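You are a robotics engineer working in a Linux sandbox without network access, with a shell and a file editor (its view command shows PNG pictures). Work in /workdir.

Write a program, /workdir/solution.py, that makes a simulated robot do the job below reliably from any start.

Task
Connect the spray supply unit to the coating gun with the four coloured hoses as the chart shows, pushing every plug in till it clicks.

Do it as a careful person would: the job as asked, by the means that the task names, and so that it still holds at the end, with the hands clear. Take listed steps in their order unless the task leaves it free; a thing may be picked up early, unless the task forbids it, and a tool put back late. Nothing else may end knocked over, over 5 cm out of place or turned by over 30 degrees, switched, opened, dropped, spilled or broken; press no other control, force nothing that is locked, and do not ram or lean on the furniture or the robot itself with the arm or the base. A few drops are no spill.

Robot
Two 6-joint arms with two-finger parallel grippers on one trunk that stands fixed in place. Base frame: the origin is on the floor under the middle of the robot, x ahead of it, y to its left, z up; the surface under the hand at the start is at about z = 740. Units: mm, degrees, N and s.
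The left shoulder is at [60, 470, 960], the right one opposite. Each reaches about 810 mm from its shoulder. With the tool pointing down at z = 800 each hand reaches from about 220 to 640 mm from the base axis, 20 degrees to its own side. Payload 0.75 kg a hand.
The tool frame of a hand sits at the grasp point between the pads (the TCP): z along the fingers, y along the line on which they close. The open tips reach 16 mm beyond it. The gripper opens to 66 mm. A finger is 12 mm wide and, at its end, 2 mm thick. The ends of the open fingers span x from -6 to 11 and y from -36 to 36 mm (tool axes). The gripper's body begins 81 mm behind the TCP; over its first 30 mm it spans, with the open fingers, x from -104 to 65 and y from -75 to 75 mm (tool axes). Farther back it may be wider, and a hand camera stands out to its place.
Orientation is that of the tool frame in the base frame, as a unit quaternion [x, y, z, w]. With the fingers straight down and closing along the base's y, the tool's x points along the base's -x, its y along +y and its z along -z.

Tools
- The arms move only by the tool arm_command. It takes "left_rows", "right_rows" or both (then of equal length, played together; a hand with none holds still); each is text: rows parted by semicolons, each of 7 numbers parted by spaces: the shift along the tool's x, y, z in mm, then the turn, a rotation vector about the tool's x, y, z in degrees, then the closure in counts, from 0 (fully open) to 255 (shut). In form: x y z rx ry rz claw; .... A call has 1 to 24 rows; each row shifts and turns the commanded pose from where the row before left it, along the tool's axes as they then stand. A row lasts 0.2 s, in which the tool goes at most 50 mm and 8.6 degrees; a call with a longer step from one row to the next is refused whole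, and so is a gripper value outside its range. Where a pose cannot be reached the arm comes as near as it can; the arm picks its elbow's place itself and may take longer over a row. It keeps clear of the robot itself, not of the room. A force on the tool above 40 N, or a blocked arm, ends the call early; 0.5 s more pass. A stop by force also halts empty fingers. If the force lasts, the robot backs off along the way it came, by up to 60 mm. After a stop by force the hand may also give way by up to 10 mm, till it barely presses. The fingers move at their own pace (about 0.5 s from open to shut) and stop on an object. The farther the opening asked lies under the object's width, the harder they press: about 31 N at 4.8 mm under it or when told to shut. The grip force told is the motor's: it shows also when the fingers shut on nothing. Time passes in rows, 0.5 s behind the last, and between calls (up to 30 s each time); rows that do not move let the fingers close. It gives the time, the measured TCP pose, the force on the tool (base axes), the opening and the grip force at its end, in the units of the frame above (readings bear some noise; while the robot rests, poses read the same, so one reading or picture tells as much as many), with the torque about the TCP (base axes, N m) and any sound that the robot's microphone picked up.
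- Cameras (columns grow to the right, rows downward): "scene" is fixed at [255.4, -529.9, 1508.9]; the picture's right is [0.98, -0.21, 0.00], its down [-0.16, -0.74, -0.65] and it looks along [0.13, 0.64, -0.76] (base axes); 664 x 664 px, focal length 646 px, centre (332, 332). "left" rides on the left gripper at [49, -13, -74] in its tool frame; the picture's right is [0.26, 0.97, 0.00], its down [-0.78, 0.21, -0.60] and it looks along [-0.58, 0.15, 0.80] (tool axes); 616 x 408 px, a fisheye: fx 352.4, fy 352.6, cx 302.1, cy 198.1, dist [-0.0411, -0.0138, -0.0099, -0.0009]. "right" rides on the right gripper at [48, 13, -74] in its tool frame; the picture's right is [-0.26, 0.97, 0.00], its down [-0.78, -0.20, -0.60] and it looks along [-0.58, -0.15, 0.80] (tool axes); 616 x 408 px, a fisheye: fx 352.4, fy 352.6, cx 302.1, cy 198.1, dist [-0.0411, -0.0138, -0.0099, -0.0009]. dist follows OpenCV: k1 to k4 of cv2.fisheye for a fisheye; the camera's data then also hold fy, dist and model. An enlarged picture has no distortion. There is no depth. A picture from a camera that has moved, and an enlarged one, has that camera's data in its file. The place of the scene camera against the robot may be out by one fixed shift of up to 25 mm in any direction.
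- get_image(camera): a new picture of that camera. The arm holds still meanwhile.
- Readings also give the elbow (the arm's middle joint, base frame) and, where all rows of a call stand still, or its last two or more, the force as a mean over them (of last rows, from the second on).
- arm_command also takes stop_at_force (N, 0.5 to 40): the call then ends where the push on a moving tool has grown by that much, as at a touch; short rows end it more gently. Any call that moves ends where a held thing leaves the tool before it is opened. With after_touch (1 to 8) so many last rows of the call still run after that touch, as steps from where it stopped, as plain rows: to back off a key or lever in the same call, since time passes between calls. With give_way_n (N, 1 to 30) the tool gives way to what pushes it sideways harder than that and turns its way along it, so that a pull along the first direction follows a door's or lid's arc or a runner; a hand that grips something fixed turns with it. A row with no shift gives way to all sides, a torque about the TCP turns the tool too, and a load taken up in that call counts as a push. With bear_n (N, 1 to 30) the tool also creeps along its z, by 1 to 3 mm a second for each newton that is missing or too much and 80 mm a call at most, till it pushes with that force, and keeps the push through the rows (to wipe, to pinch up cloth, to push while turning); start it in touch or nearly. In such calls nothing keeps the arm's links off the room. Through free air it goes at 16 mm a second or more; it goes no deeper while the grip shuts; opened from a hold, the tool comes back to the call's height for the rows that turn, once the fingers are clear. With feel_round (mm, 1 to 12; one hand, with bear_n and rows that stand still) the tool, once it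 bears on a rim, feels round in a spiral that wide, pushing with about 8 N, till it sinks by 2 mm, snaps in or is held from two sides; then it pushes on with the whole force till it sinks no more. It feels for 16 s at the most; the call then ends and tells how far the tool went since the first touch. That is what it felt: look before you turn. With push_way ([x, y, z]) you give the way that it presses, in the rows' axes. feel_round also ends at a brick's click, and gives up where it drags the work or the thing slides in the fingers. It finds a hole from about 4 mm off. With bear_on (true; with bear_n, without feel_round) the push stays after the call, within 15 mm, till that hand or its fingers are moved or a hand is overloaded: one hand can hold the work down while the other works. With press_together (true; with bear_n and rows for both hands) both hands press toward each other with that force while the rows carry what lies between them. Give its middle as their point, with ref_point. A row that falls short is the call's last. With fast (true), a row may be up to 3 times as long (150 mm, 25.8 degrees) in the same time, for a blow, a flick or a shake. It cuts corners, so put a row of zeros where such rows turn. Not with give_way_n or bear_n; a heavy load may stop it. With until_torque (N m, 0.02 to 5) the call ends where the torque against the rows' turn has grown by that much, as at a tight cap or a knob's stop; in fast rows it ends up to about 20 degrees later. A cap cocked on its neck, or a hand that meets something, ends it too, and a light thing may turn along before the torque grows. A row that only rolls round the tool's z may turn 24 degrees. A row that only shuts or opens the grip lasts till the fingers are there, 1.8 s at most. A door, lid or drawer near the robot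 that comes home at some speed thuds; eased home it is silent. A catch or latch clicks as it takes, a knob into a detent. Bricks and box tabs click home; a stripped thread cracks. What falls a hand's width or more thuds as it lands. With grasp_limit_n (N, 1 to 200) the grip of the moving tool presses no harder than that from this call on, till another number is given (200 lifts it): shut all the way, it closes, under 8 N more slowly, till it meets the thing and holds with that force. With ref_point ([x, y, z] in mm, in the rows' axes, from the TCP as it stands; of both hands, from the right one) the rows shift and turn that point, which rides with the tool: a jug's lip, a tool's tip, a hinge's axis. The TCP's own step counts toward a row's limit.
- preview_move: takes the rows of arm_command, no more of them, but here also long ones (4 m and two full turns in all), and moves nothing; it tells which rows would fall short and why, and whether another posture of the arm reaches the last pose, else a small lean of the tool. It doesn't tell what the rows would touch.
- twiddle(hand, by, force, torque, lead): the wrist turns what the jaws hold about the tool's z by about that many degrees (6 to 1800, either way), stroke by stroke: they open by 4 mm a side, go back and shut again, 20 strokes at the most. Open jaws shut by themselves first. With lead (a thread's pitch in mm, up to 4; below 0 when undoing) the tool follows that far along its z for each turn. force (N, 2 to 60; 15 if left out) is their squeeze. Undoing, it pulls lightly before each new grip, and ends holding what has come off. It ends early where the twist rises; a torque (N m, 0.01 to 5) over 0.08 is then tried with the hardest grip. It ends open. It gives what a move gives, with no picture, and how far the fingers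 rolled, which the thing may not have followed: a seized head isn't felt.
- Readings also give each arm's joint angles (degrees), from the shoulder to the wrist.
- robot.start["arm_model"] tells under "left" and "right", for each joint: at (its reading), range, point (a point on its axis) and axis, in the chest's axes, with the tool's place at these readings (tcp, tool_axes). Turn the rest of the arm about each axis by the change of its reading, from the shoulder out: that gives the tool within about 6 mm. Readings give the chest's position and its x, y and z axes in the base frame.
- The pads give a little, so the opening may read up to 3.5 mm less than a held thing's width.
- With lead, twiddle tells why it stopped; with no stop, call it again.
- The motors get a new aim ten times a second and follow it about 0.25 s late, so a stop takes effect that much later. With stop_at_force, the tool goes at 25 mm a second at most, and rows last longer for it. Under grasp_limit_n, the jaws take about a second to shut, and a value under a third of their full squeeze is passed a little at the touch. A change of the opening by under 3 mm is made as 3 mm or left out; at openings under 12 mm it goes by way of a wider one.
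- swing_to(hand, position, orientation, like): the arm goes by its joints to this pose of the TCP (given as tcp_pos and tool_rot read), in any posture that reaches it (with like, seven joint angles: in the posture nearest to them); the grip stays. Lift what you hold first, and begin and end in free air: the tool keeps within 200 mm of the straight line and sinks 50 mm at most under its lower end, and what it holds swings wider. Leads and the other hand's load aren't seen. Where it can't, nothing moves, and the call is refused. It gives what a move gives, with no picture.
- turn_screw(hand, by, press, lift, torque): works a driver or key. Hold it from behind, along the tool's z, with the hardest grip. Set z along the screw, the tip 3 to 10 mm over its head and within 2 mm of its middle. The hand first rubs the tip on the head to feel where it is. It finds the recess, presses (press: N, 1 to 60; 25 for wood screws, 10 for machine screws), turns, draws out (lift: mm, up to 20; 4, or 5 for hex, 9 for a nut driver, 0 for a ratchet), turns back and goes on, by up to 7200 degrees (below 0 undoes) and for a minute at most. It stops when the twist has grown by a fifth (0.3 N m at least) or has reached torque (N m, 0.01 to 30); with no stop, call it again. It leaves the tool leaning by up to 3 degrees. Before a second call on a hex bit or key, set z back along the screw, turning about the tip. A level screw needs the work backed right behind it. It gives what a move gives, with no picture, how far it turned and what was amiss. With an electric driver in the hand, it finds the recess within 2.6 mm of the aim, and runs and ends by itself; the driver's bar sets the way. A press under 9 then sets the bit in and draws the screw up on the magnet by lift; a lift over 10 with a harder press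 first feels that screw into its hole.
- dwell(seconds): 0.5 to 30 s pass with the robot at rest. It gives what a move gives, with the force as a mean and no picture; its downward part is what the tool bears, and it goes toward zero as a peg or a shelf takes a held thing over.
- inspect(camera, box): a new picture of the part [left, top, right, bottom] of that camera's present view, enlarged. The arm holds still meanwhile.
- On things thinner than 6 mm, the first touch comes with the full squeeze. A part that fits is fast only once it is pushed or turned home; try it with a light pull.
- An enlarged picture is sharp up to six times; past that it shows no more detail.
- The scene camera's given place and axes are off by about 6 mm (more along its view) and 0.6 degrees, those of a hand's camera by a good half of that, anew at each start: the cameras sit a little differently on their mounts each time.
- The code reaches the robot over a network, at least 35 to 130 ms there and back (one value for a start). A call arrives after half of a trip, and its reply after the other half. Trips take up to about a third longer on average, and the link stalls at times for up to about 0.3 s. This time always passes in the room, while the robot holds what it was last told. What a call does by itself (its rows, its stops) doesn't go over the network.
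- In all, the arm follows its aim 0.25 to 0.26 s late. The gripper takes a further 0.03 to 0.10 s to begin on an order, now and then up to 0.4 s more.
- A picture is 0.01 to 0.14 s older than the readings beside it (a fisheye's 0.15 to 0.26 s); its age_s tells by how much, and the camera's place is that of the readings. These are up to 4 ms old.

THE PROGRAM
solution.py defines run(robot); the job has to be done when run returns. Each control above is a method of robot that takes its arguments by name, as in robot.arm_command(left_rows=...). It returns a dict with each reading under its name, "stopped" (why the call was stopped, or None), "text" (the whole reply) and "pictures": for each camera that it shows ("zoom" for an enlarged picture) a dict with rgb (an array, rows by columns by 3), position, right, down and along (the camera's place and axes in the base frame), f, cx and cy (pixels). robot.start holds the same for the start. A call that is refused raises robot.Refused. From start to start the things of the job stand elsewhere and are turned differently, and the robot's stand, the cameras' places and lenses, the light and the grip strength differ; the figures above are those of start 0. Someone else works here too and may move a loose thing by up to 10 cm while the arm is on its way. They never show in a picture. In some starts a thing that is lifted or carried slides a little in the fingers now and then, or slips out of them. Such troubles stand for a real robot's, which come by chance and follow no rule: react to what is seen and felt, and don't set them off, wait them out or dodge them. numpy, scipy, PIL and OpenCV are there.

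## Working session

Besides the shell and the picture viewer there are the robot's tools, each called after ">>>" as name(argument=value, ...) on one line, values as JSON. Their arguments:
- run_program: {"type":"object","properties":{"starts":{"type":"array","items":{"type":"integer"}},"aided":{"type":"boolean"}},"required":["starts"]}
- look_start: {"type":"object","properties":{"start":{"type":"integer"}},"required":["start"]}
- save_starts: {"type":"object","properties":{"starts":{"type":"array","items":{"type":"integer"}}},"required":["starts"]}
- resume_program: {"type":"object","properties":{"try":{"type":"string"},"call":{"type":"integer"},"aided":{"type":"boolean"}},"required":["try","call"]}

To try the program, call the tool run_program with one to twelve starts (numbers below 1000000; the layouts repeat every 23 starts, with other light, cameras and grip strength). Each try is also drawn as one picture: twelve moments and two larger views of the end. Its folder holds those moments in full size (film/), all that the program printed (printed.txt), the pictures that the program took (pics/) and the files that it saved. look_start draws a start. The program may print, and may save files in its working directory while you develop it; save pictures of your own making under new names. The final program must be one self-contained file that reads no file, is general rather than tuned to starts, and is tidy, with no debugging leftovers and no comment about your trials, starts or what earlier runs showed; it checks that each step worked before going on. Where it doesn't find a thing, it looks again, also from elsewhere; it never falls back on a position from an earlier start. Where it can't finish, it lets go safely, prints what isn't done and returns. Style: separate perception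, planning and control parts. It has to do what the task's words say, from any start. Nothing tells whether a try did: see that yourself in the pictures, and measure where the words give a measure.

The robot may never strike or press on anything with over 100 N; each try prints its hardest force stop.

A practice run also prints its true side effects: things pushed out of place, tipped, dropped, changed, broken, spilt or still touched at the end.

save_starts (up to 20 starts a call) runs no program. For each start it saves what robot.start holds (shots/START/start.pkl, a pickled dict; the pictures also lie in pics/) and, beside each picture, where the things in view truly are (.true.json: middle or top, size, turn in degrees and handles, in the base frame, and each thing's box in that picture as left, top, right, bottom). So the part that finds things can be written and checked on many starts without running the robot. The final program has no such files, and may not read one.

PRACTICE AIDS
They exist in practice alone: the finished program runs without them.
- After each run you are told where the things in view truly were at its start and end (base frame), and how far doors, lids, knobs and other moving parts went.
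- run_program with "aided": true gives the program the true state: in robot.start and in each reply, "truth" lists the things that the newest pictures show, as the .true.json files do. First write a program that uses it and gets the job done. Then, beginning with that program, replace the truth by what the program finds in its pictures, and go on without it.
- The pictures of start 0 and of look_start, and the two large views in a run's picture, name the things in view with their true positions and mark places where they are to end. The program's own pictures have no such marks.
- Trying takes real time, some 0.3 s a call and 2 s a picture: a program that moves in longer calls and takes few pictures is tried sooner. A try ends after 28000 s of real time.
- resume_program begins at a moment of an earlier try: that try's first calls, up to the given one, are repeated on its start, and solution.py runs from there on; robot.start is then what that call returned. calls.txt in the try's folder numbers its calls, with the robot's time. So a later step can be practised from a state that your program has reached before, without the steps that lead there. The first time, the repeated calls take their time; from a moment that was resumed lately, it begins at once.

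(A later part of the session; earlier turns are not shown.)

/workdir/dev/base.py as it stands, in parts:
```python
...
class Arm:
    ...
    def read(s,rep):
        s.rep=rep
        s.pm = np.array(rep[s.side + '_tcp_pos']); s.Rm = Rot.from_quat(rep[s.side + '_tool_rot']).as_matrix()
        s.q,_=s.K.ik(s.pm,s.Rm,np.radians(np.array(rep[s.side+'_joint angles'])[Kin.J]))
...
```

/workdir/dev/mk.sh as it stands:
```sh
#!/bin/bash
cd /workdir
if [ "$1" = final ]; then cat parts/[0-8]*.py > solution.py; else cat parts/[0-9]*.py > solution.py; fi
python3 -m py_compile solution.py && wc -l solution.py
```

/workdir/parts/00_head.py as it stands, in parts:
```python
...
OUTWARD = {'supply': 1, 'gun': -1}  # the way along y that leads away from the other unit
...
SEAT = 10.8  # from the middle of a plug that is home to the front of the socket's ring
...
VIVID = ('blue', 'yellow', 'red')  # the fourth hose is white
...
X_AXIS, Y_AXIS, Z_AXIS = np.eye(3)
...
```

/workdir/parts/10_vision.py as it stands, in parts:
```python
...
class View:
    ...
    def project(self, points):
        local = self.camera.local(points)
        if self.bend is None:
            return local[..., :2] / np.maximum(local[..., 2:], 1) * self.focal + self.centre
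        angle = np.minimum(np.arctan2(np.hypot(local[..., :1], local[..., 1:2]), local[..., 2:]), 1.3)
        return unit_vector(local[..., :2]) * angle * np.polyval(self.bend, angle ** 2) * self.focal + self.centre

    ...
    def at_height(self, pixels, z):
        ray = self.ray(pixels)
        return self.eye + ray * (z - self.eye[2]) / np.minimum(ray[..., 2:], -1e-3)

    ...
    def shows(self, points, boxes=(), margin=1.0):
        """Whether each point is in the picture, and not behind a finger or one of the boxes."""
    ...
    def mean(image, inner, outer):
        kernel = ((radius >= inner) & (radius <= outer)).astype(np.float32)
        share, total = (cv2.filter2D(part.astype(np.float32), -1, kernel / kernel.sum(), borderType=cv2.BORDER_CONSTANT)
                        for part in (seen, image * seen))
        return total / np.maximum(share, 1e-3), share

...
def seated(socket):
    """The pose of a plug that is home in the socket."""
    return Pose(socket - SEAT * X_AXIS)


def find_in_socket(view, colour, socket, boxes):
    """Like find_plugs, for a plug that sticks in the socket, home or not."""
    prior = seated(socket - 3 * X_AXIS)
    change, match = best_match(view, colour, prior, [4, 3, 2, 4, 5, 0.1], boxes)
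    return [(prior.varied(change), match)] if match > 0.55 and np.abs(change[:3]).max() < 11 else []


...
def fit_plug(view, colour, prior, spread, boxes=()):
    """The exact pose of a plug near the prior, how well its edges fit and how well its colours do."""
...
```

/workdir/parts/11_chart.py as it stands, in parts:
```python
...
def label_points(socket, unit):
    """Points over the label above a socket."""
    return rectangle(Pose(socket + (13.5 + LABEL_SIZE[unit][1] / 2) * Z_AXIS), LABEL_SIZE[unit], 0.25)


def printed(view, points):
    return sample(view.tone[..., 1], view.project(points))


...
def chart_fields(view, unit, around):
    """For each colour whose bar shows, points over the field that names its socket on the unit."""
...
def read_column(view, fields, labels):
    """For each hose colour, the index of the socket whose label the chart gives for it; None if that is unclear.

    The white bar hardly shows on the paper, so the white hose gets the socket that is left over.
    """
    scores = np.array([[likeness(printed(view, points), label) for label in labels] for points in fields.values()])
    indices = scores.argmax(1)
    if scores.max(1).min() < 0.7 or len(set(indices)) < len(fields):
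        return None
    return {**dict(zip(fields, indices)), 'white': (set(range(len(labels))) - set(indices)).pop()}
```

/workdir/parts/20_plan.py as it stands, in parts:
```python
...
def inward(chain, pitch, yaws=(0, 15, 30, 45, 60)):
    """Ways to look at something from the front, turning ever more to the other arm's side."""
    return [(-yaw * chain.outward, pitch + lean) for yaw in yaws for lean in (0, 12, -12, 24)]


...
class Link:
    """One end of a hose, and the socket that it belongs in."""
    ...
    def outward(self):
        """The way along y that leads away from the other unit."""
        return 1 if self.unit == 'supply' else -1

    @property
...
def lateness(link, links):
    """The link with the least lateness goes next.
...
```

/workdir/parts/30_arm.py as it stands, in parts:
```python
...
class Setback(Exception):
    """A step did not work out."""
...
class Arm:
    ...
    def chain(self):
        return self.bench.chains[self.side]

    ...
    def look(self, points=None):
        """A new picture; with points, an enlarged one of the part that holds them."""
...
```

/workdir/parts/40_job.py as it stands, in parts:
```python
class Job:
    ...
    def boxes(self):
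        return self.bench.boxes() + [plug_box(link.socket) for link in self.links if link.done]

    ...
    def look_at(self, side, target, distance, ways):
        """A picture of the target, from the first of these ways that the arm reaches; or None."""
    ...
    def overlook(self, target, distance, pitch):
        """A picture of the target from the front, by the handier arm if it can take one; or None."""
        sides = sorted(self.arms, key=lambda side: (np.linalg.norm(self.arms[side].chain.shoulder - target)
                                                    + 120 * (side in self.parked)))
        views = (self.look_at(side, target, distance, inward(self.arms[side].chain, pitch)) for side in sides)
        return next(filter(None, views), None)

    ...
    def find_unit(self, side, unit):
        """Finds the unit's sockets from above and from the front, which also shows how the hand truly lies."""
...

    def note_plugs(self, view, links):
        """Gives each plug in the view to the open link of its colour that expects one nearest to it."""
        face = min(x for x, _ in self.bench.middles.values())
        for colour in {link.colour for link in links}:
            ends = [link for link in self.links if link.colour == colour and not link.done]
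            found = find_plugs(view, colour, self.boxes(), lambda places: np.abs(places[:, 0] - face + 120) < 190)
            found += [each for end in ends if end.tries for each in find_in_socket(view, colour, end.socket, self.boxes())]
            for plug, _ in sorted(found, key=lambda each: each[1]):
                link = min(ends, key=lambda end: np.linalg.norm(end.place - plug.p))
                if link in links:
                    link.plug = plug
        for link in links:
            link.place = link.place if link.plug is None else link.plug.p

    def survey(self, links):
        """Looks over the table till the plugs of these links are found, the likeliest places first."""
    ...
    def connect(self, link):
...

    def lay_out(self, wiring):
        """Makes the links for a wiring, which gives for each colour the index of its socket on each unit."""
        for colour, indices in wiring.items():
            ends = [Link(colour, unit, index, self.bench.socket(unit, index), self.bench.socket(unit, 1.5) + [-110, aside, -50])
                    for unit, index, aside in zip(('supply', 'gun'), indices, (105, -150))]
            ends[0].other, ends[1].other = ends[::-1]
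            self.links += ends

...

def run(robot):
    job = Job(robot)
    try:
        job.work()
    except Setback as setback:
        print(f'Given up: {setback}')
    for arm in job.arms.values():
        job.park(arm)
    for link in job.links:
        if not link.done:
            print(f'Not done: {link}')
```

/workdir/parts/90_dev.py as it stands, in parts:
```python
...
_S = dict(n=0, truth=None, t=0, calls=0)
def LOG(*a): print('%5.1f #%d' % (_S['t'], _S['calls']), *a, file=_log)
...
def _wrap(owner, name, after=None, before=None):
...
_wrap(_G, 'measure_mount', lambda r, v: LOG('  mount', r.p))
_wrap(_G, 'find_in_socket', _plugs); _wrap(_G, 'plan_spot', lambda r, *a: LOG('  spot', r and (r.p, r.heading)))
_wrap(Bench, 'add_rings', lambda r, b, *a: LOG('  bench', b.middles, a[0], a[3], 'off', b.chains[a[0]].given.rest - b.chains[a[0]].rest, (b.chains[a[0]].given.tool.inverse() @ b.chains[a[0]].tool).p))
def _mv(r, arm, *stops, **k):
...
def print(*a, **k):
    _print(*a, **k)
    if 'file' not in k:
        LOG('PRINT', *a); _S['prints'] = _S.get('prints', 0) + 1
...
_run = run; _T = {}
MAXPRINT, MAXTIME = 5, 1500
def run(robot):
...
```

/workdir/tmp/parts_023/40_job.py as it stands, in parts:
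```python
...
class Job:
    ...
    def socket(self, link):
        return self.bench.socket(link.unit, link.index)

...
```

```bash
cd /workdir && rm parts/92_chartdata.py && python3 - <<'E'
p='/workdir/parts/11_chart.py'; s=open(p).read()
s=s.replace("scores.max(1).min() < 0.7 or","scores.max(1).min() < 0.8 or")
open(p,'w').write(s)

p='/workdir/parts/10_vision.py'; s=open(p).read()
s+='''

def stand_out(view, colour, socket, boxes):
    """How far the plug in the socket stands out of its seat; infinite if none is seen there."""
    for rough, _ in find_in_socket(view, colour, socket, boxes):
        plug = fit_plug(view, colour, rough, [2, 2, 1.5, 3, 3], boxes)[0]
        return seated(socket).p[0] - view.at_height(view.project(plug.p), socket[2])[0]
    return np.inf
'''
open(p,'w').write(s)

p='/workdir/parts/20_plan.py'; s=open(p).read()
s=s.replace('''        """The way along y that leads away from the other unit."""
        return 1 if self.unit == 'supply' else -1
''','''        return OUTWARD[self.unit]
''')
open(p,'w').write(s)

p='/workdir/parts/40_job.py'; s=open(p).read()
s=s.replace('''    def note_plugs(self, view, links):''','''    def read_labels(self, side, unit):
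        """Pictures of the labels above the unit's sockets."""
        arm, labels = self.arms[side], {}
        areas = np.array([label_points(self.bench.socket(unit, index), unit) for index in range(4)])
        for aside in (15, 60, -60, 110, -110):
            target = self.bench.socket(unit, 1.5) + [0, aside * arm.chain.outward, 20]
            if self.look_at(side, target, 310, inward(arm.chain, 20)):
                view = arm.look(areas.reshape(-1, 3))
                labels = {index: printed(view, area) for index, area in enumerate(areas) if view.shows(area).all()} | labels
            if len(labels) == len(areas):
                return [labels[index] for index in sorted(labels)]
        raise Setback(f'the labels of the {unit} unit could not be read')

    def read_chart(self, side, unit):
        """For each hose colour, the index of its socket on the unit."""
        labels = self.read_labels(side, unit)
        around = target = self.bench.socket(unit, 1.5) + [215, 0, 110]
        other = 'left' if side == 'right' else 'right'
        for hand, distance, aside in ((side, 400, 0), (side, 400, 0), (other, 400, 0), (side, 460, 50),
                                      (side, 340, -50), (other, 460, -50), (other, 340, 50)):
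            view = self.look_at(hand, target + aside * Y_AXIS, distance, inward(self.arms[hand].chain, 12))
            fields = chart_fields(view, unit, around) if view else {}
            if fields:
                points = np.reshape(list(fields.values()), (-1, 3))
                target = points.mean(0)
            if len(fields) == len(VIVID) and (column := read_column(self.arms[hand].look(points), fields, labels)):
                return column
        raise Setback(f'the chart could not be read for the {unit} unit')

    def note_plugs(self, view, links):''')
a=s.index('    def lay_out(self, wiring):'); b=s.index('def run(robot):')
s=s[:a]+'''    def lay_out(self, columns):
        """Makes the links from the chart's columns, which give for each unit and colour the index of a socket."""
        for colour in columns['supply']:
            ends = [Link(colour, unit, column[colour], self.bench.socket(unit, column[colour]),
                         self.bench.socket(unit, 1.5) + [-110, 130 * OUTWARD[unit], -50]) for unit, column in columns.items()]
            ends[0].other, ends[1].other = ends[::-1]
            self.links += ends

    def open_links(self):
        return [link for link in self.links if not link.done and link.tries < self.MOST_TRIES]

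    def connect_all(self):
        while links := self.open_links():
            link = min(links, key=lambda each: lateness(each, self.links))
            link.tries += 1
            try:
                self.connect(link)
            except Setback as setback:
                print(f'{link}: {setback}')

    def check(self, unit):
        """Looks whether the unit's plugs are still home. One that no picture shows level with the others is open again."""
        doubtful = plugged = [link for link in self.links if link.done and link.unit == unit]
        for pitch, aside in ((0, 0), (15, 50), (15, -50), (-12, 0)):
            view = doubtful and self.overlook(self.bench.socket(unit, 1.5) + [-SEAT, aside, 0], 290, pitch)
            if view:
                gaps = {link: stand_out(view, link.colour, link.socket, self.bench.boxes()) for link in plugged}
                usual = np.median([0] + [gap for gap in gaps.values() if gap < np.inf])
                doubtful = [link for link in doubtful if gaps[link] > usual + 3]
        for link in doubtful:
            print(f'{link}: the plug is no longer home')
            link.done = False

    def work(self):
        columns = {}
        for side, unit in (('left', 'supply'), ('right', 'gun')):
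            self.find_unit(side, unit)
            columns[unit] = self.read_chart(side, unit)
        self.lay_out(columns)
        for unit in ('gun', 'supply'):
            self.survey([link for link in self.links if link.unit == unit])
        while self.open_links():
            self.connect_all()
            for unit in columns:
                self.check(unit)


'''+s[b:]
open(p,'w').write(s)

p='/workdir/parts/90_dev.py'; s=open(p).read()
s=s.replace("_wrap(_G, 'find_in_socket', _plugs);","_wrap(_G, 'find_in_socket', _plugs); _wrap(_G, 'stand_out', lambda r, v, c, *a: LOG('  stand_out', c, '%.1f' % r))\n_wrap(_G, 'likeness', lambda r, *a: _S.setdefault('lk', []).append(round(float(r), 2))); _wrap(_G, 'read_column', lambda r, *a: LOG('  column', r and {k: int(v) for k, v in r.items()}, _S.pop('lk')))\n_wrap(_G, 'chart_fields', lambda r, *a: LOG('  fields', [(c, p.mean((0, 1))) for c, p in r.items()]))\n")
s=s.replace("\n _wrap(_G, 'plan_spot'","\n_wrap(_G, 'plan_spot'")
open(p,'w').write(s)
E
grep -n "plan_spot" parts/90_dev.py | cut -c1-80; dev/mk.sh; python3 -c "import solution" && rm -f log.txt raw.txt
```

```text
60:_wrap(_G, 'plan_spot', lambda r, *a: LOG('  spot', r and (r.p, r.heading)))
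1781 solution.py
```

```bash
cd /workdir && sed -i 's/^MAXPRINT, MAXTIME = 5, 1500/MAXPRINT, MAXTIME = 5, 1800/' parts/90_dev.py && dev/mk.sh && df -h . | tail -1
```

```text
1781 solution.py
/dev/vda        252G  4.2G   77G   6% /
```

>>> run_program(starts=[46,47,48,49,50,51,53,55,58,61,65,68], aided=true)

```text
start 46: the program ran to its end; ended at 450 s after 274 calls; force stops 12, the hardest at 40 N; side effects: sg yellow hose a on the floor; picture: runs/027_start46/film.png
truly, at the start (base frame, mm): blue spray hose middle [459.0, 17.0, 744.0]; blue hose plug middle [479.0, 273.0, 747.0], turned -5.0 degrees; blue hose plug middle [439.0, -240.0, 747.0], turned 176.0 degrees; yellow spray hose middle [299.0, 88.0, 744.0]; yellow hose plug middle [302.0, 345.0, 747.0], turned -1.0 degrees; yellow hose plug middle [296.0, -169.0, 747.0], turned 179.0 degrees; red spray hose middle [431.0, 92.0, 744.0]; red hose plug middle [444.0, 348.0, 747.0], turned 2.0 degrees; red hose plug middle [408.0, -164.0, 747.0], turned 177.0 degrees; white spray hose middle [401.0, 160.0, 746.0]; white hose plug middle [369.0, 415.0, 748.0], turned -178.0 degrees; white hose plug middle [468.0, -86.0, 748.0], turned 19.0 degrees
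truly, at the end (base frame, mm): blue spray hose middle [389.0, 143.0, 764.0]; blue hose plug middle [494.0, 314.0, 790.0], turned -89.0 degrees; blue hose plug middle [494.0, -23.0, 789.0], turned -90.0 degrees; yellow spray hose middle [237.0, -226.0, 16.0]; yellow hose plug middle [381.0, -59.0, 9.0], turned 168.0 degrees; red spray hose middle [388.0, 89.0, 765.0]; red hose plug middle [494.0, -69.0, 790.0], turned -91.0 degrees; white spray hose middle [365.0, 94.0, 772.0]; white hose plug middle [493.0, 177.0, 790.0], turned 88.0 degrees; white hose plug middle [494.0, 22.0, 790.0], turned 91.0 degrees; basket top plate middle [402.0, -450.0, 752.0], turned -90.0 degrees; brass basket nut middle [512.0, -370.0, 746.0], turned 90.0 degrees; brass basket nut middle [512.0, -425.0, 746.0], turned 90.0 degrees; brass basket nut middle [512.0, -480.0, 746.0], turned 90.0 degrees; basket hanger rod middle [587.0, -450.0, 790.0], turned 90.0 degrees; hanger stand middle [587.0, -450.0, 753.0], turned -90.0 degrees
yellow hose to socket 1 of the gun unit: the plug cannot be seen from close by
yellow hose to socket 1 of the gun unit: the plug has moved too far in the fingers
white hose to socket 4 of the supply unit: the right arm was stopped: stopped in row 6 (right hand): the held thing left the tool; the commanded pose is now the measured one
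yellow hose to socket 2 of the supply unit: the plug is no longer where it was seen
yellow hose to socket 2 of the supply unit: the plug was not found
CUT
real 996 s from 17:00:19, sim 450 s, 274 calls {'arm_command': array([180. , 672.2]), 'get_image': array([ 41. , 120.9]), 'inspect': array([ 41. , 112.2]), 'preview_move': array([12. , 15.9])}

start 47: the program ran to its end; ended at 442 s after 281 calls; force stops 8, the hardest at 40 N; side effects: none; picture: runs/027_start47/film.png
truly, at the start (base frame, mm): blue spray hose middle [452.0, -98.0, 744.0]; blue hose plug middle [433.0, 157.0, 747.0], turned 4.0 degrees; blue hose plug middle [471.0, -355.0, 747.0], turned -175.0 degrees; yellow spray hose middle [298.0, 50.0, 744.0]; yellow hose plug middle [294.0, 307.0, 747.0], turned 1.0 degrees; yellow hose plug middle [301.0, -206.0, 747.0], turned -179.0 degrees; red spray hose middle [469.0, 6.0, 744.0]; red hose plug middle [458.0, 262.0, 747.0], turned 2.0 degrees; red hose plug middle [481.0, -251.0, 747.0], turned -177.0 degrees; white spray hose middle [353.0, -9.0, 744.0]; white hose plug middle [343.0, 248.0, 747.0], turned 2.0 degrees; white hose plug middle [363.0, -265.0, 747.0], turned -178.0 degrees; hose chart middle [722.0, 65.0, 885.0], turned -86.0 degrees
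truly, at the end (base frame, mm): blue spray hose middle [390.0, 46.0, 766.0]; blue hose plug middle [493.0, 213.0, 790.0], turned -86.0 degrees; blue hose plug middle [494.0, -123.0, 790.0], turned -90.0 degrees; yellow spray hose middle [373.0, 46.0, 771.0]; yellow hose plug middle [493.0, 168.0, 790.0], turned -89.0 degrees; yellow hose plug middle [493.0, -31.0, 789.0], turned -88.0 degrees; red spray hose middle [381.0, -7.0, 766.0]; red hose plug middle [493.0, 122.0, 789.0], turned -91.0 degrees; red hose plug middle [494.0, -168.0, 790.0], turned -92.0 degrees; white spray hose middle [365.0, -4.0, 766.0]; white hose plug middle [494.0, 76.0, 789.0], turned -90.0 degrees; white hose plug middle [494.0, -77.0, 790.0], turned -89.0 degrees; basket top plate middle [402.0, -550.0, 752.0], turned -90.0 degrees; brass basket nut middle [512.0, -525.0, 746.0], turned 90.0 degrees; brass basket nut middle [512.0, -470.0, 746.0], turned 90.0 degrees; brass basket nut middle [512.0, -580.0, 746.0], turned 90.0 degrees
real 953 s from 16:59:26, sim 442 s, 281 calls {'arm_command': array([176. , 596.2]), 'get_image': array([ 38. , 115.2]), 'inspect': array([ 50., 139.]), 'preview_move': array([17. , 18.4])}

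start 48: the program ran to its end; ended at 429 s after 269 calls; force stops 8, the hardest at 40 N; side effects: none; picture: runs/027_start48/film.png
truly, at the start (base frame, mm): blue spray hose middle [400.0, 44.0, 746.0]; blue hose plug middle [404.0, 300.0, 747.0], turned 0.0 degrees; blue hose plug middle [413.0, -213.0, 747.0], turned -172.0 degrees; yellow spray hose middle [253.0, 8.0, 744.0]; yellow hose plug middle [261.0, 265.0, 747.0], turned -2.0 degrees; yellow hose plug middle [246.0, -248.0, 747.0], turned 178.0 degrees; red spray hose middle [425.0, -63.0, 744.0]; red hose plug middle [375.0, 188.0, 747.0], turned 9.0 degrees; red hose plug middle [482.0, -314.0, 747.0], turned -164.0 degrees; white spray hose middle [288.0, 138.0, 744.0]; white hose plug middle [295.0, 395.0, 747.0], turned -1.0 degrees; white hose plug middle [282.0, -119.0, 747.0], turned 179.0 degrees
truly, at the end (base frame, mm): blue spray hose middle [342.0, 93.0, 766.0]; blue hose plug middle [443.0, 263.0, 789.0], turned 91.0 degrees; blue hose plug middle [443.0, -73.0, 789.0], turned 91.0 degrees; yellow spray hose middle [316.0, 122.0, 770.0]; yellow hose plug middle [444.0, 218.0, 790.0], turned -90.0 degrees; yellow hose plug middle [444.0, 19.0, 790.0], turned -90.0 degrees; red spray hose middle [331.0, 30.0, 764.0]; red hose plug middle [444.0, 172.0, 790.0], turned -88.0 degrees; red hose plug middle [444.0, -119.0, 790.0], turned -91.0 degrees; white spray hose middle [315.0, 59.0, 765.0]; white hose plug middle [443.0, 126.0, 790.0], turned -91.0 degrees; white hose plug middle [443.0, -27.0, 789.0], turned -91.0 degrees; basket top plate middle [352.0, -500.0, 752.0], turned -90.0 degrees; brass basket nut middle [462.0, -475.0, 746.0], turned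 90.0 degrees; brass basket nut middle [462.0, -530.0, 746.0], turned 90.0 degrees; brass basket nut middle [462.0, -420.0, 746.0], turned 90.0 degrees
blue hose to socket 3 of the gun unit: the plug is no longer where it was seen
real 877 s from 17:00:13, sim 428 s, 269 calls {'arm_command': array([163. , 529.4]), 'get_image': array([ 35., 115.]), 'inspect': array([ 44. , 125.7]), 'preview_move': array([27. , 22.4])}

start 49: the program ran to its end; ended at 502 s after 313 calls; force stops 19, the hardest at 40 N; side effects: none; picture: runs/027_start49/film.png
truly, at the start (base frame, mm): blue spray hose middle [353.0, 1.0, 747.0]; blue hose plug middle [385.0, 256.0, 748.0], turned -7.0 degrees; blue hose plug middle [344.0, -256.0, 748.0], turned -177.0 degrees; yellow spray hose middle [351.0, 8.0, 746.0]; yellow hose plug middle [292.0, 257.0, 747.0], turned 10.0 degrees; yellow hose plug middle [425.0, -237.0, 748.0], turned -163.0 degrees; red spray hose middle [459.0, 102.0, 744.0]; red hose plug middle [406.0, 353.0, 747.0], turned 12.0 degrees; red hose plug middle [512.0, -149.0, 747.0], turned -168.0 degrees; white spray hose middle [358.0, 72.0, 746.0]; white hose plug middle [334.0, 328.0, 747.0], turned 6.0 degrees; white hose plug middle [361.0, -183.0, 748.0], turned 175.0 degrees; hose chart middle [769.0, 165.0, 885.0], turned -87.0 degrees; brass basket nut middle [512.0, -370.0, 746.0], turned 90.0 degrees
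truly, at the end (base frame, mm): blue spray hose middle [388.0, 142.0, 774.0]; blue hose plug middle [493.0, 313.0, 790.0], turned -87.0 degrees; blue hose plug middle [493.0, -22.0, 790.0], turned -93.0 degrees; yellow spray hose middle [265.0, 101.0, 688.0]; yellow hose plug middle [197.0, 146.0, 479.0], turned -97.0 degrees; yellow hose plug middle [362.0, -47.0, 749.0], turned -6.0 degrees; red spray hose middle [382.0, 89.0, 762.0]; red hose plug middle [494.0, 222.0, 790.0], turned -90.0 degrees; red hose plug middle [493.0, -68.0, 789.0], turned -90.0 degrees; white spray hose middle [366.0, 110.0, 765.0]; white hose plug middle [493.0, 177.0, 790.0], turned -91.0 degrees; white hose plug middle [493.0, 23.0, 789.0], turned -86.0 degrees; basket top plate middle [402.0, -450.0, 752.0], turned -90.0 degrees; basket frame middle [492.0, -620.0, 788.0], turned -90.0 degrees; brass basket nut middle [512.0, -480.0, 746.0], turned 90.0 degrees; brass basket nut middle [512.0, -425.0, 746.0], turned 90.0 degrees
yellow hose to socket 2 of the supply unit: the plug is no longer where it was seen
yellow hose to socket 2 of the supply unit: the plug was not found
yellow hose to socket 2 of the supply unit: the plug was not found
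yellow hose to socket 1 of the gun unit: the plug is no longer where it was seen
yellow hose to socket 1 of the gun unit: the socket was not seen
CUT
real 1055 s from 17:01:13, sim 502 s, 313 calls {'arm_command': array([194., 683.]), 'get_image': array([ 62. , 163.1]), 'inspect': array([ 43., 108.]), 'preview_move': array([14. , 13.3])}

start 50: the program ran to its end; ended at 463 s after 293 calls; force stops 9, the hardest at 40 N; side effects: none; picture: runs/027_start50/film.png
truly, at the start (base frame, mm): blue spray hose middle [484.0, 142.0, 748.0]; blue hose plug middle [447.0, 396.0, 748.0], turned -164.0 degrees; blue hose plug middle [493.0, -114.0, 747.0], turned -2.0 degrees; yellow spray hose middle [301.0, 146.0, 744.0]; yellow hose plug middle [306.0, 402.0, 747.0], turned -1.0 degrees; yellow hose plug middle [296.0, -111.0, 747.0], turned 179.0 degrees; red spray hose middle [402.0, 58.0, 744.0]; red hose plug middle [413.0, 315.0, 747.0], turned -2.0 degrees; red hose plug middle [391.0, -198.0, 747.0], turned 178.0 degrees; white spray hose middle [450.0, 237.0, 744.0]; white hose plug middle [482.0, 492.0, 747.0], turned -7.0 degrees; white hose plug middle [432.0, -19.0, 747.0], turned -179.0 degrees
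truly, at the end (base frame, mm): blue spray hose middle [405.0, 205.0, 771.0]; blue hose plug middle [493.0, 362.0, 791.0], turned 97.0 degrees; blue hose plug middle [493.0, 28.0, 790.0], turned 87.0 degrees; yellow spray hose middle [444.0, 280.0, 797.0]; yellow hose plug middle [493.0, 318.0, 788.0], turned -94.0 degrees; yellow hose plug middle [493.0, 121.0, 790.0], turned -96.0 degrees; red spray hose middle [412.0, 158.0, 776.0]; red hose plug middle [494.0, 272.0, 790.0], turned -90.0 degrees; red hose plug middle [493.0, -18.0, 790.0], turned -92.0 degrees; white spray hose middle [443.0, 244.0, 792.0]; white hose plug middle [492.0, 232.0, 790.0], turned -107.0 degrees; white hose plug middle [493.0, 76.0, 790.0], turned -98.0 degrees; hose chart middle [718.0, 224.0, 885.0], turned -97.0 degrees; basket top plate middle [402.0, -400.0, 752.0], turned -90.0 degrees; basket frame middle [492.0, -570.0, 788.0], turned -90.0 degrees; glass basket tube middle [422.0, -723.0, 787.0], turned -90.0 degrees
blue hose to socket 1 of the supply unit: the plug is no longer home
blue hose to socket 1 of the supply unit: the plug is no longer where it was seen
blue hose to socket 1 of the supply unit: the plug is no longer where it was seen
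blue hose to socket 1 of the supply unit: the plug is no longer where it was seen
blue hose to socket 1 of the supply unit: the plug is no longer where it was seen
CUT
real 1069 s from 16:59:26, sim 463 s, 293 calls {'arm_command': array([175. , 666.4]), 'get_image': array([ 50. , 144.8]), 'inspect': array([ 47. , 137.7]), 'preview_move': array([21. , 23.7])}

start 51: the program ran to its end; ended at 344 s after 232 calls; force stops 5, the hardest at 40 N; side effects: none; picture: runs/027_start51/film.png
truly, at the start (base frame, mm): blue spray hose middle [334.0, 65.0, 744.0]; blue hose plug middle [355.0, 321.0, 747.0], turned -1.0 degrees; blue hose plug middle [289.0, -187.0, 747.0], turned 167.0 degrees; yellow spray hose middle [240.0, 134.0, 744.0]; yellow hose plug middle [244.0, 391.0, 747.0], turned -1.0 degrees; yellow hose plug middle [236.0, -123.0, 747.0], turned 179.0 degrees; red spray hose middle [410.0, 226.0, 747.0]; red hose plug middle [446.0, 480.0, 748.0], turned 1.0 degrees; red hose plug middle [338.0, -21.0, 748.0], turned 168.0 degrees; white spray hose middle [412.0, 143.0, 744.0]; white hose plug middle [399.0, 399.0, 747.0], turned 3.0 degrees; white hose plug middle [426.0, -113.0, 747.0], turned -177.0 degrees
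truly, at the end (base frame, mm): blue spray hose middle [316.0, 182.0, 758.0]; blue hose plug middle [370.0, 405.0, 749.0], turned -32.0 degrees; blue hose plug middle [443.0, 27.0, 791.0], turned -91.0 degrees; yellow spray hose middle [317.0, 224.0, 766.0]; yellow hose plug middle [443.0, 318.0, 790.0], turned -90.0 degrees; yellow hose plug middle [443.0, 120.0, 790.0], turned -91.0 degrees; red spray hose middle [380.0, 166.0, 758.0]; red hose plug middle [449.0, 404.0, 748.0], turned -15.0 degrees; red hose plug middle [444.0, -19.0, 790.0], turned -90.0 degrees; white spray hose middle [410.0, 143.0, 744.0]; white hose plug middle [398.0, 399.0, 747.0], turned 0.0 degrees; white hose plug middle [426.0, -113.0, 749.0], turned -177.0 degrees; basket top plate middle [352.0, -400.0, 752.0], turned -90.0 degrees; basket frame middle [442.0, -570.0, 788.0], turned -90.0 degrees; glass basket tube middle [372.0, -723.0, 787.0], turned -90.0 degrees; brass basket nut middle [462.0, -430.0, 746.0], turned 90.0 degrees
red hose to socket 3 of the supply unit: the left arm did not get to its place
red hose to socket 3 of the supply unit: the left arm did not get to its place
red hose to socket 3 of the supply unit: the left arm did not get to its place
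red hose to socket 3 of the supply unit: the plug is not where it was expected
red hose to socket 3 of the supply unit: the left arm did not get to its place
CUT
real 624 s from 17:00:18, sim 344 s, 232 calls {'arm_command': array([131. , 351.8]), 'get_image': array([ 31. , 103.2]), 'inspect': array([31. , 87.7]), 'preview_move': array([39. , 23.9])}

start 53: the program ran to its end; ended at 282 s after 260 calls; force stops 5, the hardest at 40 N; side effects: none; picture: runs/027_start53/film.png
truly, at the start (base frame, mm): blue spray hose middle [396.0, -4.0, 744.0]; blue hose plug middle [336.0, 245.0, 747.0], turned 13.0 degrees; blue hose plug middle [454.0, -254.0, 747.0], turned -168.0 degrees; yellow spray hose middle [246.0, 45.0, 744.0]; yellow hose plug middle [234.0, 301.0, 747.0], turned 3.0 degrees; yellow hose plug middle [258.0, -212.0, 747.0], turned -177.0 degrees; red spray hose middle [437.0, 102.0, 745.0]; red hose plug middle [430.0, 359.0, 747.0], turned 6.0 degrees; red hose plug middle [418.0, -153.0, 748.0], turned 171.0 degrees; white spray hose middle [304.0, 45.0, 744.0]; white hose plug middle [291.0, 301.0, 747.0], turned 3.0 degrees; white hose plug middle [316.0, -212.0, 747.0], turned -177.0 degrees; brass basket nut middle [462.0, -420.0, 746.0], turned 90.0 degrees
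truly, at the end (base frame, mm): blue spray hose middle [342.0, 96.0, 762.0]; blue hose plug middle [444.0, -73.0, 789.0], turned -89.0 degrees; yellow spray hose middle [258.0, 146.0, 756.0]; yellow hose plug middle [204.0, 373.0, 749.0], turned -7.0 degrees; yellow hose plug middle [443.0, 18.0, 790.0], turned -87.0 degrees; red spray hose middle [412.0, 172.0, 747.0]; red hose plug middle [440.0, 421.0, 749.0], turned 7.0 degrees; red hose plug middle [294.0, -43.0, 751.0], turned 139.0 degrees; white spray hose middle [316.0, 64.0, 765.0]; white hose plug middle [443.0, 126.0, 790.0], turned -91.0 degrees; white hose plug middle [443.0, -27.0, 789.0], turned -89.0 degrees; basket top plate middle [352.0, -500.0, 752.0], turned -90.0 degrees; brass basket nut middle [462.0, -530.0, 746.0], turned 90.0 degrees; brass basket nut middle [462.0, -475.0, 746.0], turned 90.0 degrees; brass basket nut middle [462.0, -420.0, 746.0], turned 90.0 degrees; basket hanger rod middle [537.0, -500.0, 790.0], turned 90.0 degrees
yellow hose to socket 2 of the supply unit: there is no way to take the plug
yellow hose to socket 2 of the supply unit: there is no way to take the plug
yellow hose to socket 2 of the supply unit: there is no way to take the plug
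yellow hose to socket 2 of the supply unit: there is no way to take the plug
red hose to socket 3 of the supply unit: the plug is no longer where it was seen
CUT
real 586 s from 16:59:25, sim 282 s, 260 calls {'arm_command': array([ 96. , 301.9]), 'get_image': array([25. , 79.4]), 'inspect': array([31. , 89.6]), 'preview_move': array([108. ,  53.9])}

start 55: the program ran to its end; ended at 600 s after 372 calls; force stops 8, the hardest at 52 N; side effects: none; picture: runs/027_start55/film.png
truly, at the start (base frame, mm): blue spray hose middle [410.0, 154.0, 744.0]; blue hose plug middle [402.0, 409.0, 747.0], turned -1.0 degrees; blue hose plug middle [442.0, -101.0, 747.0], turned -172.0 degrees; yellow spray hose middle [242.0, -1.0, 744.0]; yellow hose plug middle [236.0, 256.0, 747.0], turned 1.0 degrees; yellow hose plug middle [248.0, -257.0, 747.0], turned -179.0 degrees; red spray hose middle [384.0, 81.0, 744.0]; red hose plug middle [387.0, 338.0, 747.0], turned 0.0 degrees; red hose plug middle [366.0, -174.0, 747.0], turned 172.0 degrees; white spray hose middle [292.0, 96.0, 744.0]; white hose plug middle [308.0, 352.0, 747.0], turned -4.0 degrees; white hose plug middle [277.0, -161.0, 747.0], turned 176.0 degrees
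truly, at the end (base frame, mm): blue spray hose middle [341.0, 101.0, 765.0]; blue hose plug middle [444.0, 264.0, 790.0], turned -89.0 degrees; blue hose plug middle [444.0, -73.0, 790.0], turned -90.0 degrees; yellow spray hose middle [319.0, 95.0, 768.0]; yellow hose plug middle [443.0, 217.0, 790.0], turned -87.0 degrees; yellow hose plug middle [443.0, 19.0, 789.0], turned 86.0 degrees; red spray hose middle [337.0, 47.0, 766.0]; red hose plug middle [444.0, 172.0, 790.0], turned -90.0 degrees; red hose plug middle [444.0, -119.0, 790.0], turned -91.0 degrees; white spray hose middle [314.0, 50.0, 768.0]; white hose plug middle [444.0, 126.0, 789.0], turned -92.0 degrees; white hose plug middle [444.0, -27.0, 790.0], turned -89.0 degrees; basket top plate middle [352.0, -500.0, 752.0], turned -90.0 degrees; brass basket nut middle [462.0, -530.0, 746.0], turned 90.0 degrees; brass basket nut middle [462.0, -475.0, 746.0], turned 90.0 degrees; basket frame middle [424.0, -669.0, 795.0], turned -117.0 degrees
white hose to socket 4 of the supply unit: the plug is no longer home
white hose to socket 4 of the supply unit: the right arm was stopped: stopped in row 9 (right hand): the force on the tool passed its limit at 52 N (the readings are from after the stop); the commanded pose is now the measured one
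white hose to socket 4 of the supply unit: the plug is no longer where it was seen
white hose to socket 4 of the supply unit: the plug was not found
white hose to socket 4 of the supply unit: the plug was not found
CUT
real 1222 s from 16:59:24, sim 600 s, 372 calls {'arm_command': array([221. , 718.1]), 'get_image': array([ 85. , 225.5]), 'inspect': array([ 45., 125.]), 'preview_move': array([21. , 20.4])}

start 58: the program ran to its end; ended at 398 s after 258 calls; force stops 13, the hardest at 40 N; side effects: none; picture: runs/027_start58/film.png
truly, at the start (base frame, mm): blue spray hose middle [457.0, 195.0, 744.0]; blue hose plug middle [490.0, 450.0, 747.0], turned -5.0 degrees; blue hose plug middle [434.0, -61.0, 747.0], turned -178.0 degrees; yellow spray hose middle [345.0, 89.0, 744.0]; yellow hose plug middle [351.0, 346.0, 747.0], turned -1.0 degrees; yellow hose plug middle [339.0, -167.0, 747.0], turned 179.0 degrees; red spray hose middle [519.0, 126.0, 748.0]; red hose plug middle [428.0, 362.0, 748.0], turned 32.0 degrees; red hose plug middle [542.0, -126.0, 747.0], turned 173.0 degrees; white spray hose middle [407.0, 81.0, 744.0]; white hose plug middle [404.0, 337.0, 747.0], turned 1.0 degrees; white hose plug middle [409.0, -176.0, 747.0], turned -179.0 degrees
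truly, at the end (base frame, mm): blue spray hose middle [442.0, 144.0, 766.0]; blue hose plug middle [544.0, 314.0, 790.0], turned -89.0 degrees; blue hose plug middle [543.0, -22.0, 790.0], turned -93.0 degrees; yellow spray hose middle [420.0, 146.0, 766.0]; yellow hose plug middle [543.0, 267.0, 790.0], turned -88.0 degrees; yellow hose plug middle [544.0, 69.0, 790.0], turned -89.0 degrees; red spray hose middle [439.0, 101.0, 766.0]; red hose plug middle [544.0, 222.0, 790.0], turned -90.0 degrees; red hose plug middle [544.0, -68.0, 790.0], turned -91.0 degrees; white spray hose middle [414.0, 106.0, 768.0]; white hose plug middle [543.0, 176.0, 789.0], turned -90.0 degrees; white hose plug middle [543.0, 23.0, 790.0], turned -87.0 degrees; basket top plate middle [452.0, -450.0, 752.0], turned -90.0 degrees; basket frame middle [542.0, -620.0, 788.0], turned -90.0 degrees; brass basket nut middle [562.0, -480.0, 746.0], turned 90.0 degrees; brass basket nut middle [562.0, -425.0, 746.0], turned 90.0 degrees
real 876 s from 17:01:18, sim 398 s, 258 calls {'arm_command': array([164. , 569.1]), 'get_image': array([32. , 99.3]), 'inspect': array([ 48. , 121.8]), 'preview_move': array([14. , 14.9])}

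start 61: the program ran to its end; ended at 571 s after 359 calls; force stops 13, the hardest at 40 N; side effects: none; picture: runs/027_start61/film.png
truly, at the start (base frame, mm): blue spray hose middle [475.0, -82.0, 744.0]; blue hose plug middle [454.0, 172.0, 747.0], turned -3.0 degrees; blue hose plug middle [512.0, -335.0, 747.0], turned -173.0 degrees; yellow spray hose middle [320.0, -52.0, 744.0]; yellow hose plug middle [291.0, 203.0, 747.0], turned 6.0 degrees; yellow hose plug middle [348.0, -308.0, 747.0], turned -174.0 degrees; red spray hose middle [486.0, 82.0, 745.0]; red hose plug middle [513.0, 337.0, 747.0], turned -5.0 degrees; red hose plug middle [424.0, -163.0, 748.0], turned 156.0 degrees; white spray hose middle [376.0, -32.0, 744.0]; white hose plug middle [347.0, 223.0, 747.0], turned 6.0 degrees; white hose plug middle [405.0, -287.0, 747.0], turned -174.0 degrees
truly, at the end (base frame, mm): blue spray hose middle [391.0, 49.0, 779.0]; blue hose plug middle [493.0, 214.0, 789.0], turned 25.0 degrees; blue hose plug middle [494.0, -122.0, 790.0], turned -164.0 degrees; yellow spray hose middle [403.0, 123.0, 767.0]; yellow hose plug middle [490.0, 169.0, 788.0], turned -95.0 degrees; yellow hose plug middle [494.0, -30.0, 790.0], turned -91.0 degrees; red spray hose middle [383.0, -13.0, 765.0]; red hose plug middle [493.0, 122.0, 790.0], turned -90.0 degrees; red hose plug middle [494.0, -168.0, 790.0], turned -91.0 degrees; white spray hose middle [365.0, -2.0, 763.0]; white hose plug middle [494.0, 76.0, 789.0], turned -90.0 degrees; white hose plug middle [494.0, -77.0, 790.0], turned -88.0 degrees; hose chart middle [749.0, -54.0, 885.0], turned -87.0 degrees
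blue hose to socket 1 of the supply unit: the plug has moved too far in the fingers
blue hose to socket 1 of the supply unit: the plug is no longer where it was seen
blue hose to socket 1 of the supply unit: the fingers are 9 mm apart, so they do not hold the plug
yellow hose to socket 1 of the gun unit: the plug is no longer home
yellow hose to socket 1 of the gun unit: the plug is no longer home
CUT
real 1217 s from 17:01:16, sim 571 s, 359 calls {'arm_command': array([227. , 794.1]), 'get_image': array([ 47. , 129.4]), 'inspect': array([ 59. , 152.5]), 'preview_move': array([26. , 26.2])}

start 65: the program ran to its end; ended at 457 s after 267 calls; force stops 11, the hardest at 40 N; side effects: none; picture: runs/027_start65/film.png
truly, at the start (base frame, mm): blue spray hose middle [382.0, 134.0, 748.0]; blue hose plug middle [336.0, 383.0, 748.0], turned 23.0 degrees; blue hose plug middle [371.0, -120.0, 748.0], turned 177.0 degrees; yellow spray hose middle [246.0, 128.0, 744.0]; yellow hose plug middle [236.0, 385.0, 747.0], turned 2.0 degrees; yellow hose plug middle [256.0, -128.0, 747.0], turned -178.0 degrees; red spray hose middle [417.0, -20.0, 745.0]; red hose plug middle [435.0, 229.0, 748.0], turned -19.0 degrees; red hose plug middle [452.0, -272.0, 748.0], turned -170.0 degrees; white spray hose middle [344.0, 105.0, 744.0]; white hose plug middle [398.0, 356.0, 747.0], turned -12.0 degrees; white hose plug middle [297.0, -147.0, 747.0], turned 169.0 degrees; hose chart middle [711.0, -34.0, 885.0], turned -92.0 degrees
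truly, at the end (base frame, mm): blue spray hose middle [319.0, 108.0, 754.0]; blue hose plug middle [237.0, 350.0, 749.0], turned 18.0 degrees; blue hose plug middle [401.0, -134.0, 749.0], turned -163.0 degrees; yellow hose plug middle [161.0, -68.0, 54.0], turned 95.0 degrees; yellow hose plug middle [153.0, 106.0, 54.0], turned 93.0 degrees; red spray hose middle [379.0, -1.0, 755.0]; red hose plug middle [444.0, 172.0, 790.0], turned -88.0 degrees; red hose plug middle [455.0, -235.0, 749.0], turned -158.0 degrees; white spray hose middle [316.0, 58.0, 765.0]; white hose plug middle [444.0, 126.0, 790.0], turned -91.0 degrees; white hose plug middle [444.0, -27.0, 790.0], turned -90.0 degrees; basket top plate middle [352.0, -500.0, 752.0], turned -90.0 degrees; brass basket nut middle [462.0, -530.0, 746.0], turned 90.0 degrees; brass basket nut middle [462.0, -475.0, 746.0], turned 90.0 degrees; brass basket nut middle [462.0, -420.0, 746.0], turned 90.0 degrees; basket frame middle [442.0, -670.0, 788.0], turned -90.0 degrees
yellow hose to socket 1 of the gun unit: the plug did not click in
yellow hose to socket 1 of the gun unit: the plug was not found
yellow hose to socket 2 of the supply unit: the plug is no longer where it was seen
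yellow hose to socket 2 of the supply unit: the plug was not found
blue hose to socket 1 of the supply unit: the plug is no longer where it was seen
CUT
real 1206 s from 17:00:16, sim 457 s, 267 calls {'arm_command': array([173., 888.]), 'get_image': array([ 57. , 166.4]), 'inspect': array([29. , 70.5]), 'preview_move': array([ 8. , 14.2])}

start 68: the program ran to its end; ended at 412 s after 264 calls; force stops 10, the hardest at 40 N; side effects: none; picture: runs/027_start68/film.png
truly, at the start (base frame, mm): blue spray hose middle [433.0, 28.0, 744.0]; blue hose plug middle [442.0, 277.0, 747.0], turned -14.0 degrees; blue hose plug middle [500.0, -216.0, 747.0], turned -157.0 degrees; yellow spray hose middle [291.0, 142.0, 744.0]; yellow hose plug middle [298.0, 398.0, 747.0], turned -2.0 degrees; yellow hose plug middle [283.0, -115.0, 747.0], turned 178.0 degrees; red spray hose middle [452.0, 15.0, 747.0]; red hose plug middle [477.0, 271.0, 748.0], turned -6.0 degrees; red hose plug middle [421.0, -240.0, 748.0], turned 176.0 degrees; white spray hose middle [362.0, 204.0, 744.0]; white hose plug middle [394.0, 457.0, 747.0], turned -10.0 degrees; white hose plug middle [343.0, -52.0, 747.0], turned 174.0 degrees; brass basket nut middle [512.0, -370.0, 746.0], turned 90.0 degrees
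truly, at the end (base frame, mm): blue spray hose middle [388.0, 148.0, 768.0]; blue hose plug middle [494.0, 314.0, 789.0], turned -90.0 degrees; blue hose plug middle [493.0, -23.0, 789.0], turned -90.0 degrees; yellow spray hose middle [367.0, 171.0, 769.0]; yellow hose plug middle [493.0, 69.0, 789.0], turned -90.0 degrees; red spray hose middle [379.0, 79.0, 766.0]; red hose plug middle [494.0, -69.0, 789.0], turned -86.0 degrees; white spray hose middle [365.0, 109.0, 768.0]; white hose plug middle [493.0, 23.0, 789.0], turned -91.0 degrees; basket top plate middle [402.0, -450.0, 752.0], turned -90.0 degrees; basket frame middle [492.0, -620.0, 788.0], turned -90.0 degrees; brass basket nut middle [512.0, -480.0, 746.0], turned 90.0 degrees; brass basket nut middle [512.0, -425.0, 746.0], turned 90.0 degrees; brass basket nut middle [512.0, -370.0, 746.0], turned 90.0 degrees; basket hanger rod middle [587.0, -450.0, 790.0], turned 90.0 degrees; glass basket tube middle [422.0, -773.0, 787.0], turned -90.0 degrees
real 860 s from 17:01:18, sim 412 s, 264 calls {'arm_command': array([168. , 542.1]), 'get_image': array([ 34. , 103.3]), 'inspect': array([ 46. , 114.4]), 'preview_move': array([16., 17.])}
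```

```bash
cd /workdir; grep -h -E "column" runs/027_*/log.txt | cut -c1-200; for s in 47 48 50 55 58 61 68; do echo == $s; grep -E "stand_out" runs/027_start$s/log.txt | awk '{printf "%s:%s=%s ", $2,$4,$5}'; echo; done
```

```text
 27.2 #17   column {'blue': 0, 'yellow': 1, 'red': 2, 'white': 3} [0.89, 0.53, 0.61, 0.57, 0.46, 0.98, 0.43, 0.45, 0.58, 0.52, 0.93, 0.52]
 56.5 #32   column {'blue': 2, 'yellow': 0, 'red': 3, 'white': 1} [0.42, 0.71, 0.99, 0.77, 0.99, 0.59, 0.51, 0.49, 0.51, 0.81, 0.77, 0.99]
 23.8 #15   column {'blue': 0, 'yellow': 1, 'red': 2, 'white': 3} [0.89, 0.5, 0.6, 0.58, 0.47, 0.96, 0.44, 0.46, 0.62, 0.51, 0.93, 0.6]
 57.5 #36   column {'blue': 2, 'yellow': 0, 'red': 3, 'white': 1} [0.45, 0.72, 0.98, 0.77, 0.97, 0.59, 0.49, 0.49, 0.51, 0.8, 0.76, 0.99]
 25.9 #15   column {'blue': 0, 'yellow': 1, 'red': 2, 'white': 3} [0.87, 0.5, 0.6, 0.57, 0.47, 0.97, 0.42, 0.46, 0.62, 0.54, 0.94, 0.59]
 55.0 #30   column {'blue': 2, 'yellow': 0, 'red': 3, 'white': 1} [0.45, 0.71, 0.98, 0.76, 0.98, 0.59, 0.5, 0.5, 0.51, 0.8, 0.77, 0.98]
 24.0 #15   column {'blue': 0, 'yellow': 1, 'red': 2, 'white': 3} [0.88, 0.52, 0.62, 0.56, 0.39, 0.95, 0.41, 0.4, 0.54, 0.5, 0.93, 0.46]
 51.5 #30   column {'blue': 2, 'yellow': 0, 'red': 3, 'white': 1} [0.39, 0.71, 0.99, 0.77, 0.99, 0.55, 0.5, 0.48, 0.49, 0.8, 0.77, 0.99]
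 26.5 #15   column {'blue': 0, 'yellow': 1, 'red': 2, 'white': 3} [0.87, 0.53, 0.59, 0.53, 0.46, 0.92, 0.41, 0.44, 0.63, 0.53, 0.91, 0.58]
 53.5 #28   column {'blue': 2, 'yellow': 0, 'red': 3, 'white': 1} [0.49, 0.7, 0.99, 0.76, 0.98, 0.56, 0.49, 0.51, 0.52, 0.78, 0.76, 0.98]
 26.1 #15   column {'blue': 0, 'yellow': 1, 'red': 2, 'white': 3} [0.9, 0.52, 0.6, 0.57, 0.42, 0.95, 0.45, 0.43, 0.58, 0.51, 0.91, 0.52]
 52.1 #28   column {'blue': 2, 'yellow': 0, 'red': 3, 'white': 1} [0.47, 0.71, 0.99, 0.77, 0.99, 0.58, 0.49, 0.48, 0.52, 0.8, 0.77, 0.99]
 24.4 #15   column {'blue': 0, 'yellow': 1, 'red': 2, 'white': 3} [0.88, 0.48, 0.61, 0.57, 0.41, 0.97, 0.43, 0.4, 0.55, 0.51, 0.94, 0.48]
 51.7 #30   column {'blue': 2, 'yellow': 0, 'red': 3, 'white': 1} [0.38, 0.71, 0.98, 0.76, 0.98, 0.58, 0.5, 0.49, 0.47, 0.8, 0.77, 0.98]
 24.5 #15   column {'blue': 0, 'yellow': 1, 'red': 2, 'white': 3} [0.85, 0.5, 0.6, 0.56, 0.41, 0.95, 0.41, 0.43, 0.57, 0.51, 0.91, 0.52]
 51.7 #30   column {'blue': 2, 'yellow': 0, 'red': 3, 'white': 1} [0.47, 0.71, 0.99, 0.78, 0.99, 0.58, 0.49, 0.51, 0.51, 0.8, 0.77, 1.0]
 39.5 #24   column {'blue': 0, 'yellow': 1, 'red': 2, 'white': 3} [0.89, 0.53, 0.6, 0.59, 0.43, 0.94, 0.43, 0.45, 0.56, 0.52, 0.94, 0.47]
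 58.1 #36   column {'blue': 2, 'yellow': 0, 'red': 3, 'white': 1} [0.46, 0.71, 1.0, 0.77, 0.99, 0.57, 0.48, 0.51, 0.5, 0.8, 0.77, 1.0]
 25.4 #17   column {'blue': 0, 'yellow': 1, 'red': 2, 'white': 3} [0.87, 0.5, 0.62, 0.58, 0.46, 0.96, 0.44, 0.44, 0.59, 0.52, 0.94, 0.52]
 52.9 #32   column {'blue': 2, 'yellow': 0, 'red': 3, 'white': 1} [0.43, 0.71, 0.97, 0.77, 0.97, 0.6, 0.51, 0.51, 0.51, 0.8, 0.78, 0.98]
 45.3 #23   column {'blue': 0, 'yellow': 1, 'red': 2, 'white': 3} [0.86, 0.48, 0.59, 0.56, 0.37, 0.95, 0.45, 0.42, 0.55, 0.52, 0.93, 0.47]
 72.4 #38   column {'blue': 2, 'yellow': 0, 'red': 3, 'white': 1} [0.4, 0.72, 0.97, 0.76, 0.96, 0.59, 0.49, 0.48, 0.48, 0.8, 0.75, 0.98]
 24.4 #15   column {'blue': 0, 'yellow': 1, 'red': 2, 'white': 3} [0.88, 0.53, 0.61, 0.58, 0.41, 0.95, 0.43, 0.41, 0.56, 0.5, 0.94, 0.5]
 51.5 #30   column {'blue': 2, 'yellow': 0, 'red': 3, 'white': 1} [0.4, 0.71, 0.99, 0.77, 0.99, 0.57, 0.51, 0.49, 0.49, 0.81, 0.77, 0.99]
== 47
#271:blue=2.5 #271:yellow=5.3 #271:red=4.9 #271:white=inf #273:blue=2.5 #273:yellow=3.4 #273:red=0.1 #273:white=inf #275:blue=inf #275:yellow=6.3 #275:red=0.5 #275:white=inf #277:blue=2.4 #277:yellow=1.9 #277:red=2.0 #277:white=3.4 #280:blue=3.0 #280:yellow=5.2 #280:red=2.9 #280:white=1.0 
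== 48
#254:blue=2.8 #254:yellow=4.0 #254:red=0.8 #254:white=inf #256:blue=3.2 #256:yellow=3.8 #256:red=2.2 #256:white=inf #258:blue=inf #258:yellow=5.6 #258:red=-0.5 #258:white=inf #260:blue=3.0 #260:yellow=1.5 #260:red=1.7 #260:white=3.3 #262:blue=14.7 #262:yellow=7.6 #262:red=8.3 #262:white=12.5 #264:blue=15.1 #264:yellow=9.4 #264:red=inf #264:white=13.3 #268:blue=4.9 #268:yellow=-1.2 #268:red=2.7 #268:white=2.6 
== 50
#245:blue=inf #245:yellow=-0.4 #245:red=3.8 #245:white=3.7 #247:blue=inf #247:yellow=8.9 #247:red=0.6 #247:white=inf #249:blue=inf #249:yellow=8.0 #249:red=-2.0 #249:white=inf #251:blue=inf #251:yellow=-3.0 #251:red=1.5 #251:white=3.9 #253:blue=0.8 #253:yellow=-2.0 #253:red=0.3 #253:white=-1.1 
== 55
#235:blue=2.3 #235:yellow=1.1 #235:red=3.6 #235:white=inf #237:blue=4.6 #237:yellow=5.1 #237:red=0.6 #237:white=inf #239:blue=inf #239:yellow=2.6 #239:red=-1.0 #239:white=inf #241:blue=1.8 #241:yellow=1.7 #241:red=1.6 #241:white=inf #243:blue=inf #243:yellow=4.3 #243:red=-17.3 #243:white=inf #245:blue=inf #245:yellow=3.6 #245:red=inf #245:white=-13.0 #248:blue=4.3 #248:yellow=inf #248:red=3.3 #248:white=1.5 #250:blue=4.5 #250:yellow=5.9 #250:red=4.2 #250:white=2.6 
== 58
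#253:blue=2.0 #253:yellow=5.1 #253:red=3.6 #253:white=2.6 #255:blue=8.7 #255:yellow=3.5 #255:red=4.2 #255:white=6.0 #257:blue=7.8 #257:yellow=4.7 #257:red=inf #257:white=6.6 
== 61
#308:blue=3.4 #308:yellow=6.1 #308:red=1.8 #308:white=3.5 #311:blue=3.6 #311:yellow=9.6 #311:red=3.3 #311:white=1.5 #313:blue=6.2 #313:yellow=12.1 #313:red=inf #313:white=3.5 #315:blue=2.6 #315:yellow=inf #315:red=1.7 #315:white=-0.1 #317:blue=3.9 #317:yellow=9.2 #317:red=3.7 #317:white=2.0 #348:blue=3.9 #348:yellow=6.8 #348:red=1.9 #348:white=3.8 #350:blue=5.4 #350:yellow=5.6 #350:red=0.7 #350:white=inf #353:blue=3.6 #353:yellow=8.4 #353:red=3.3 #353:white=1.5 #355:blue=4.4 #355:yellow=6.8 #355:red=inf #355:white=2.0 #357:blue=3.4 #357:yellow=inf #357:red=2.8 #357:white=1.0 #359:blue=3.6 #359:yellow=9.7 #359:red=3.5 #359:white=2.0 
== 68
#255:blue=2.5 #255:yellow=4.1 #255:red=4.3 #255:white=inf #257:blue=4.1 #257:yellow=4.5 #257:red=7.0 #257:white=inf #259:blue=inf #259:yellow=5.2 #259:red=1.7 #259:white=inf #261:blue=2.1 #261:yellow=1.5 #261:red=3.9 #261:white=2.9 #263:blue=-1.1 #263:yellow=1.7 #263:red=-2.8 #263:white=-3.6 
```

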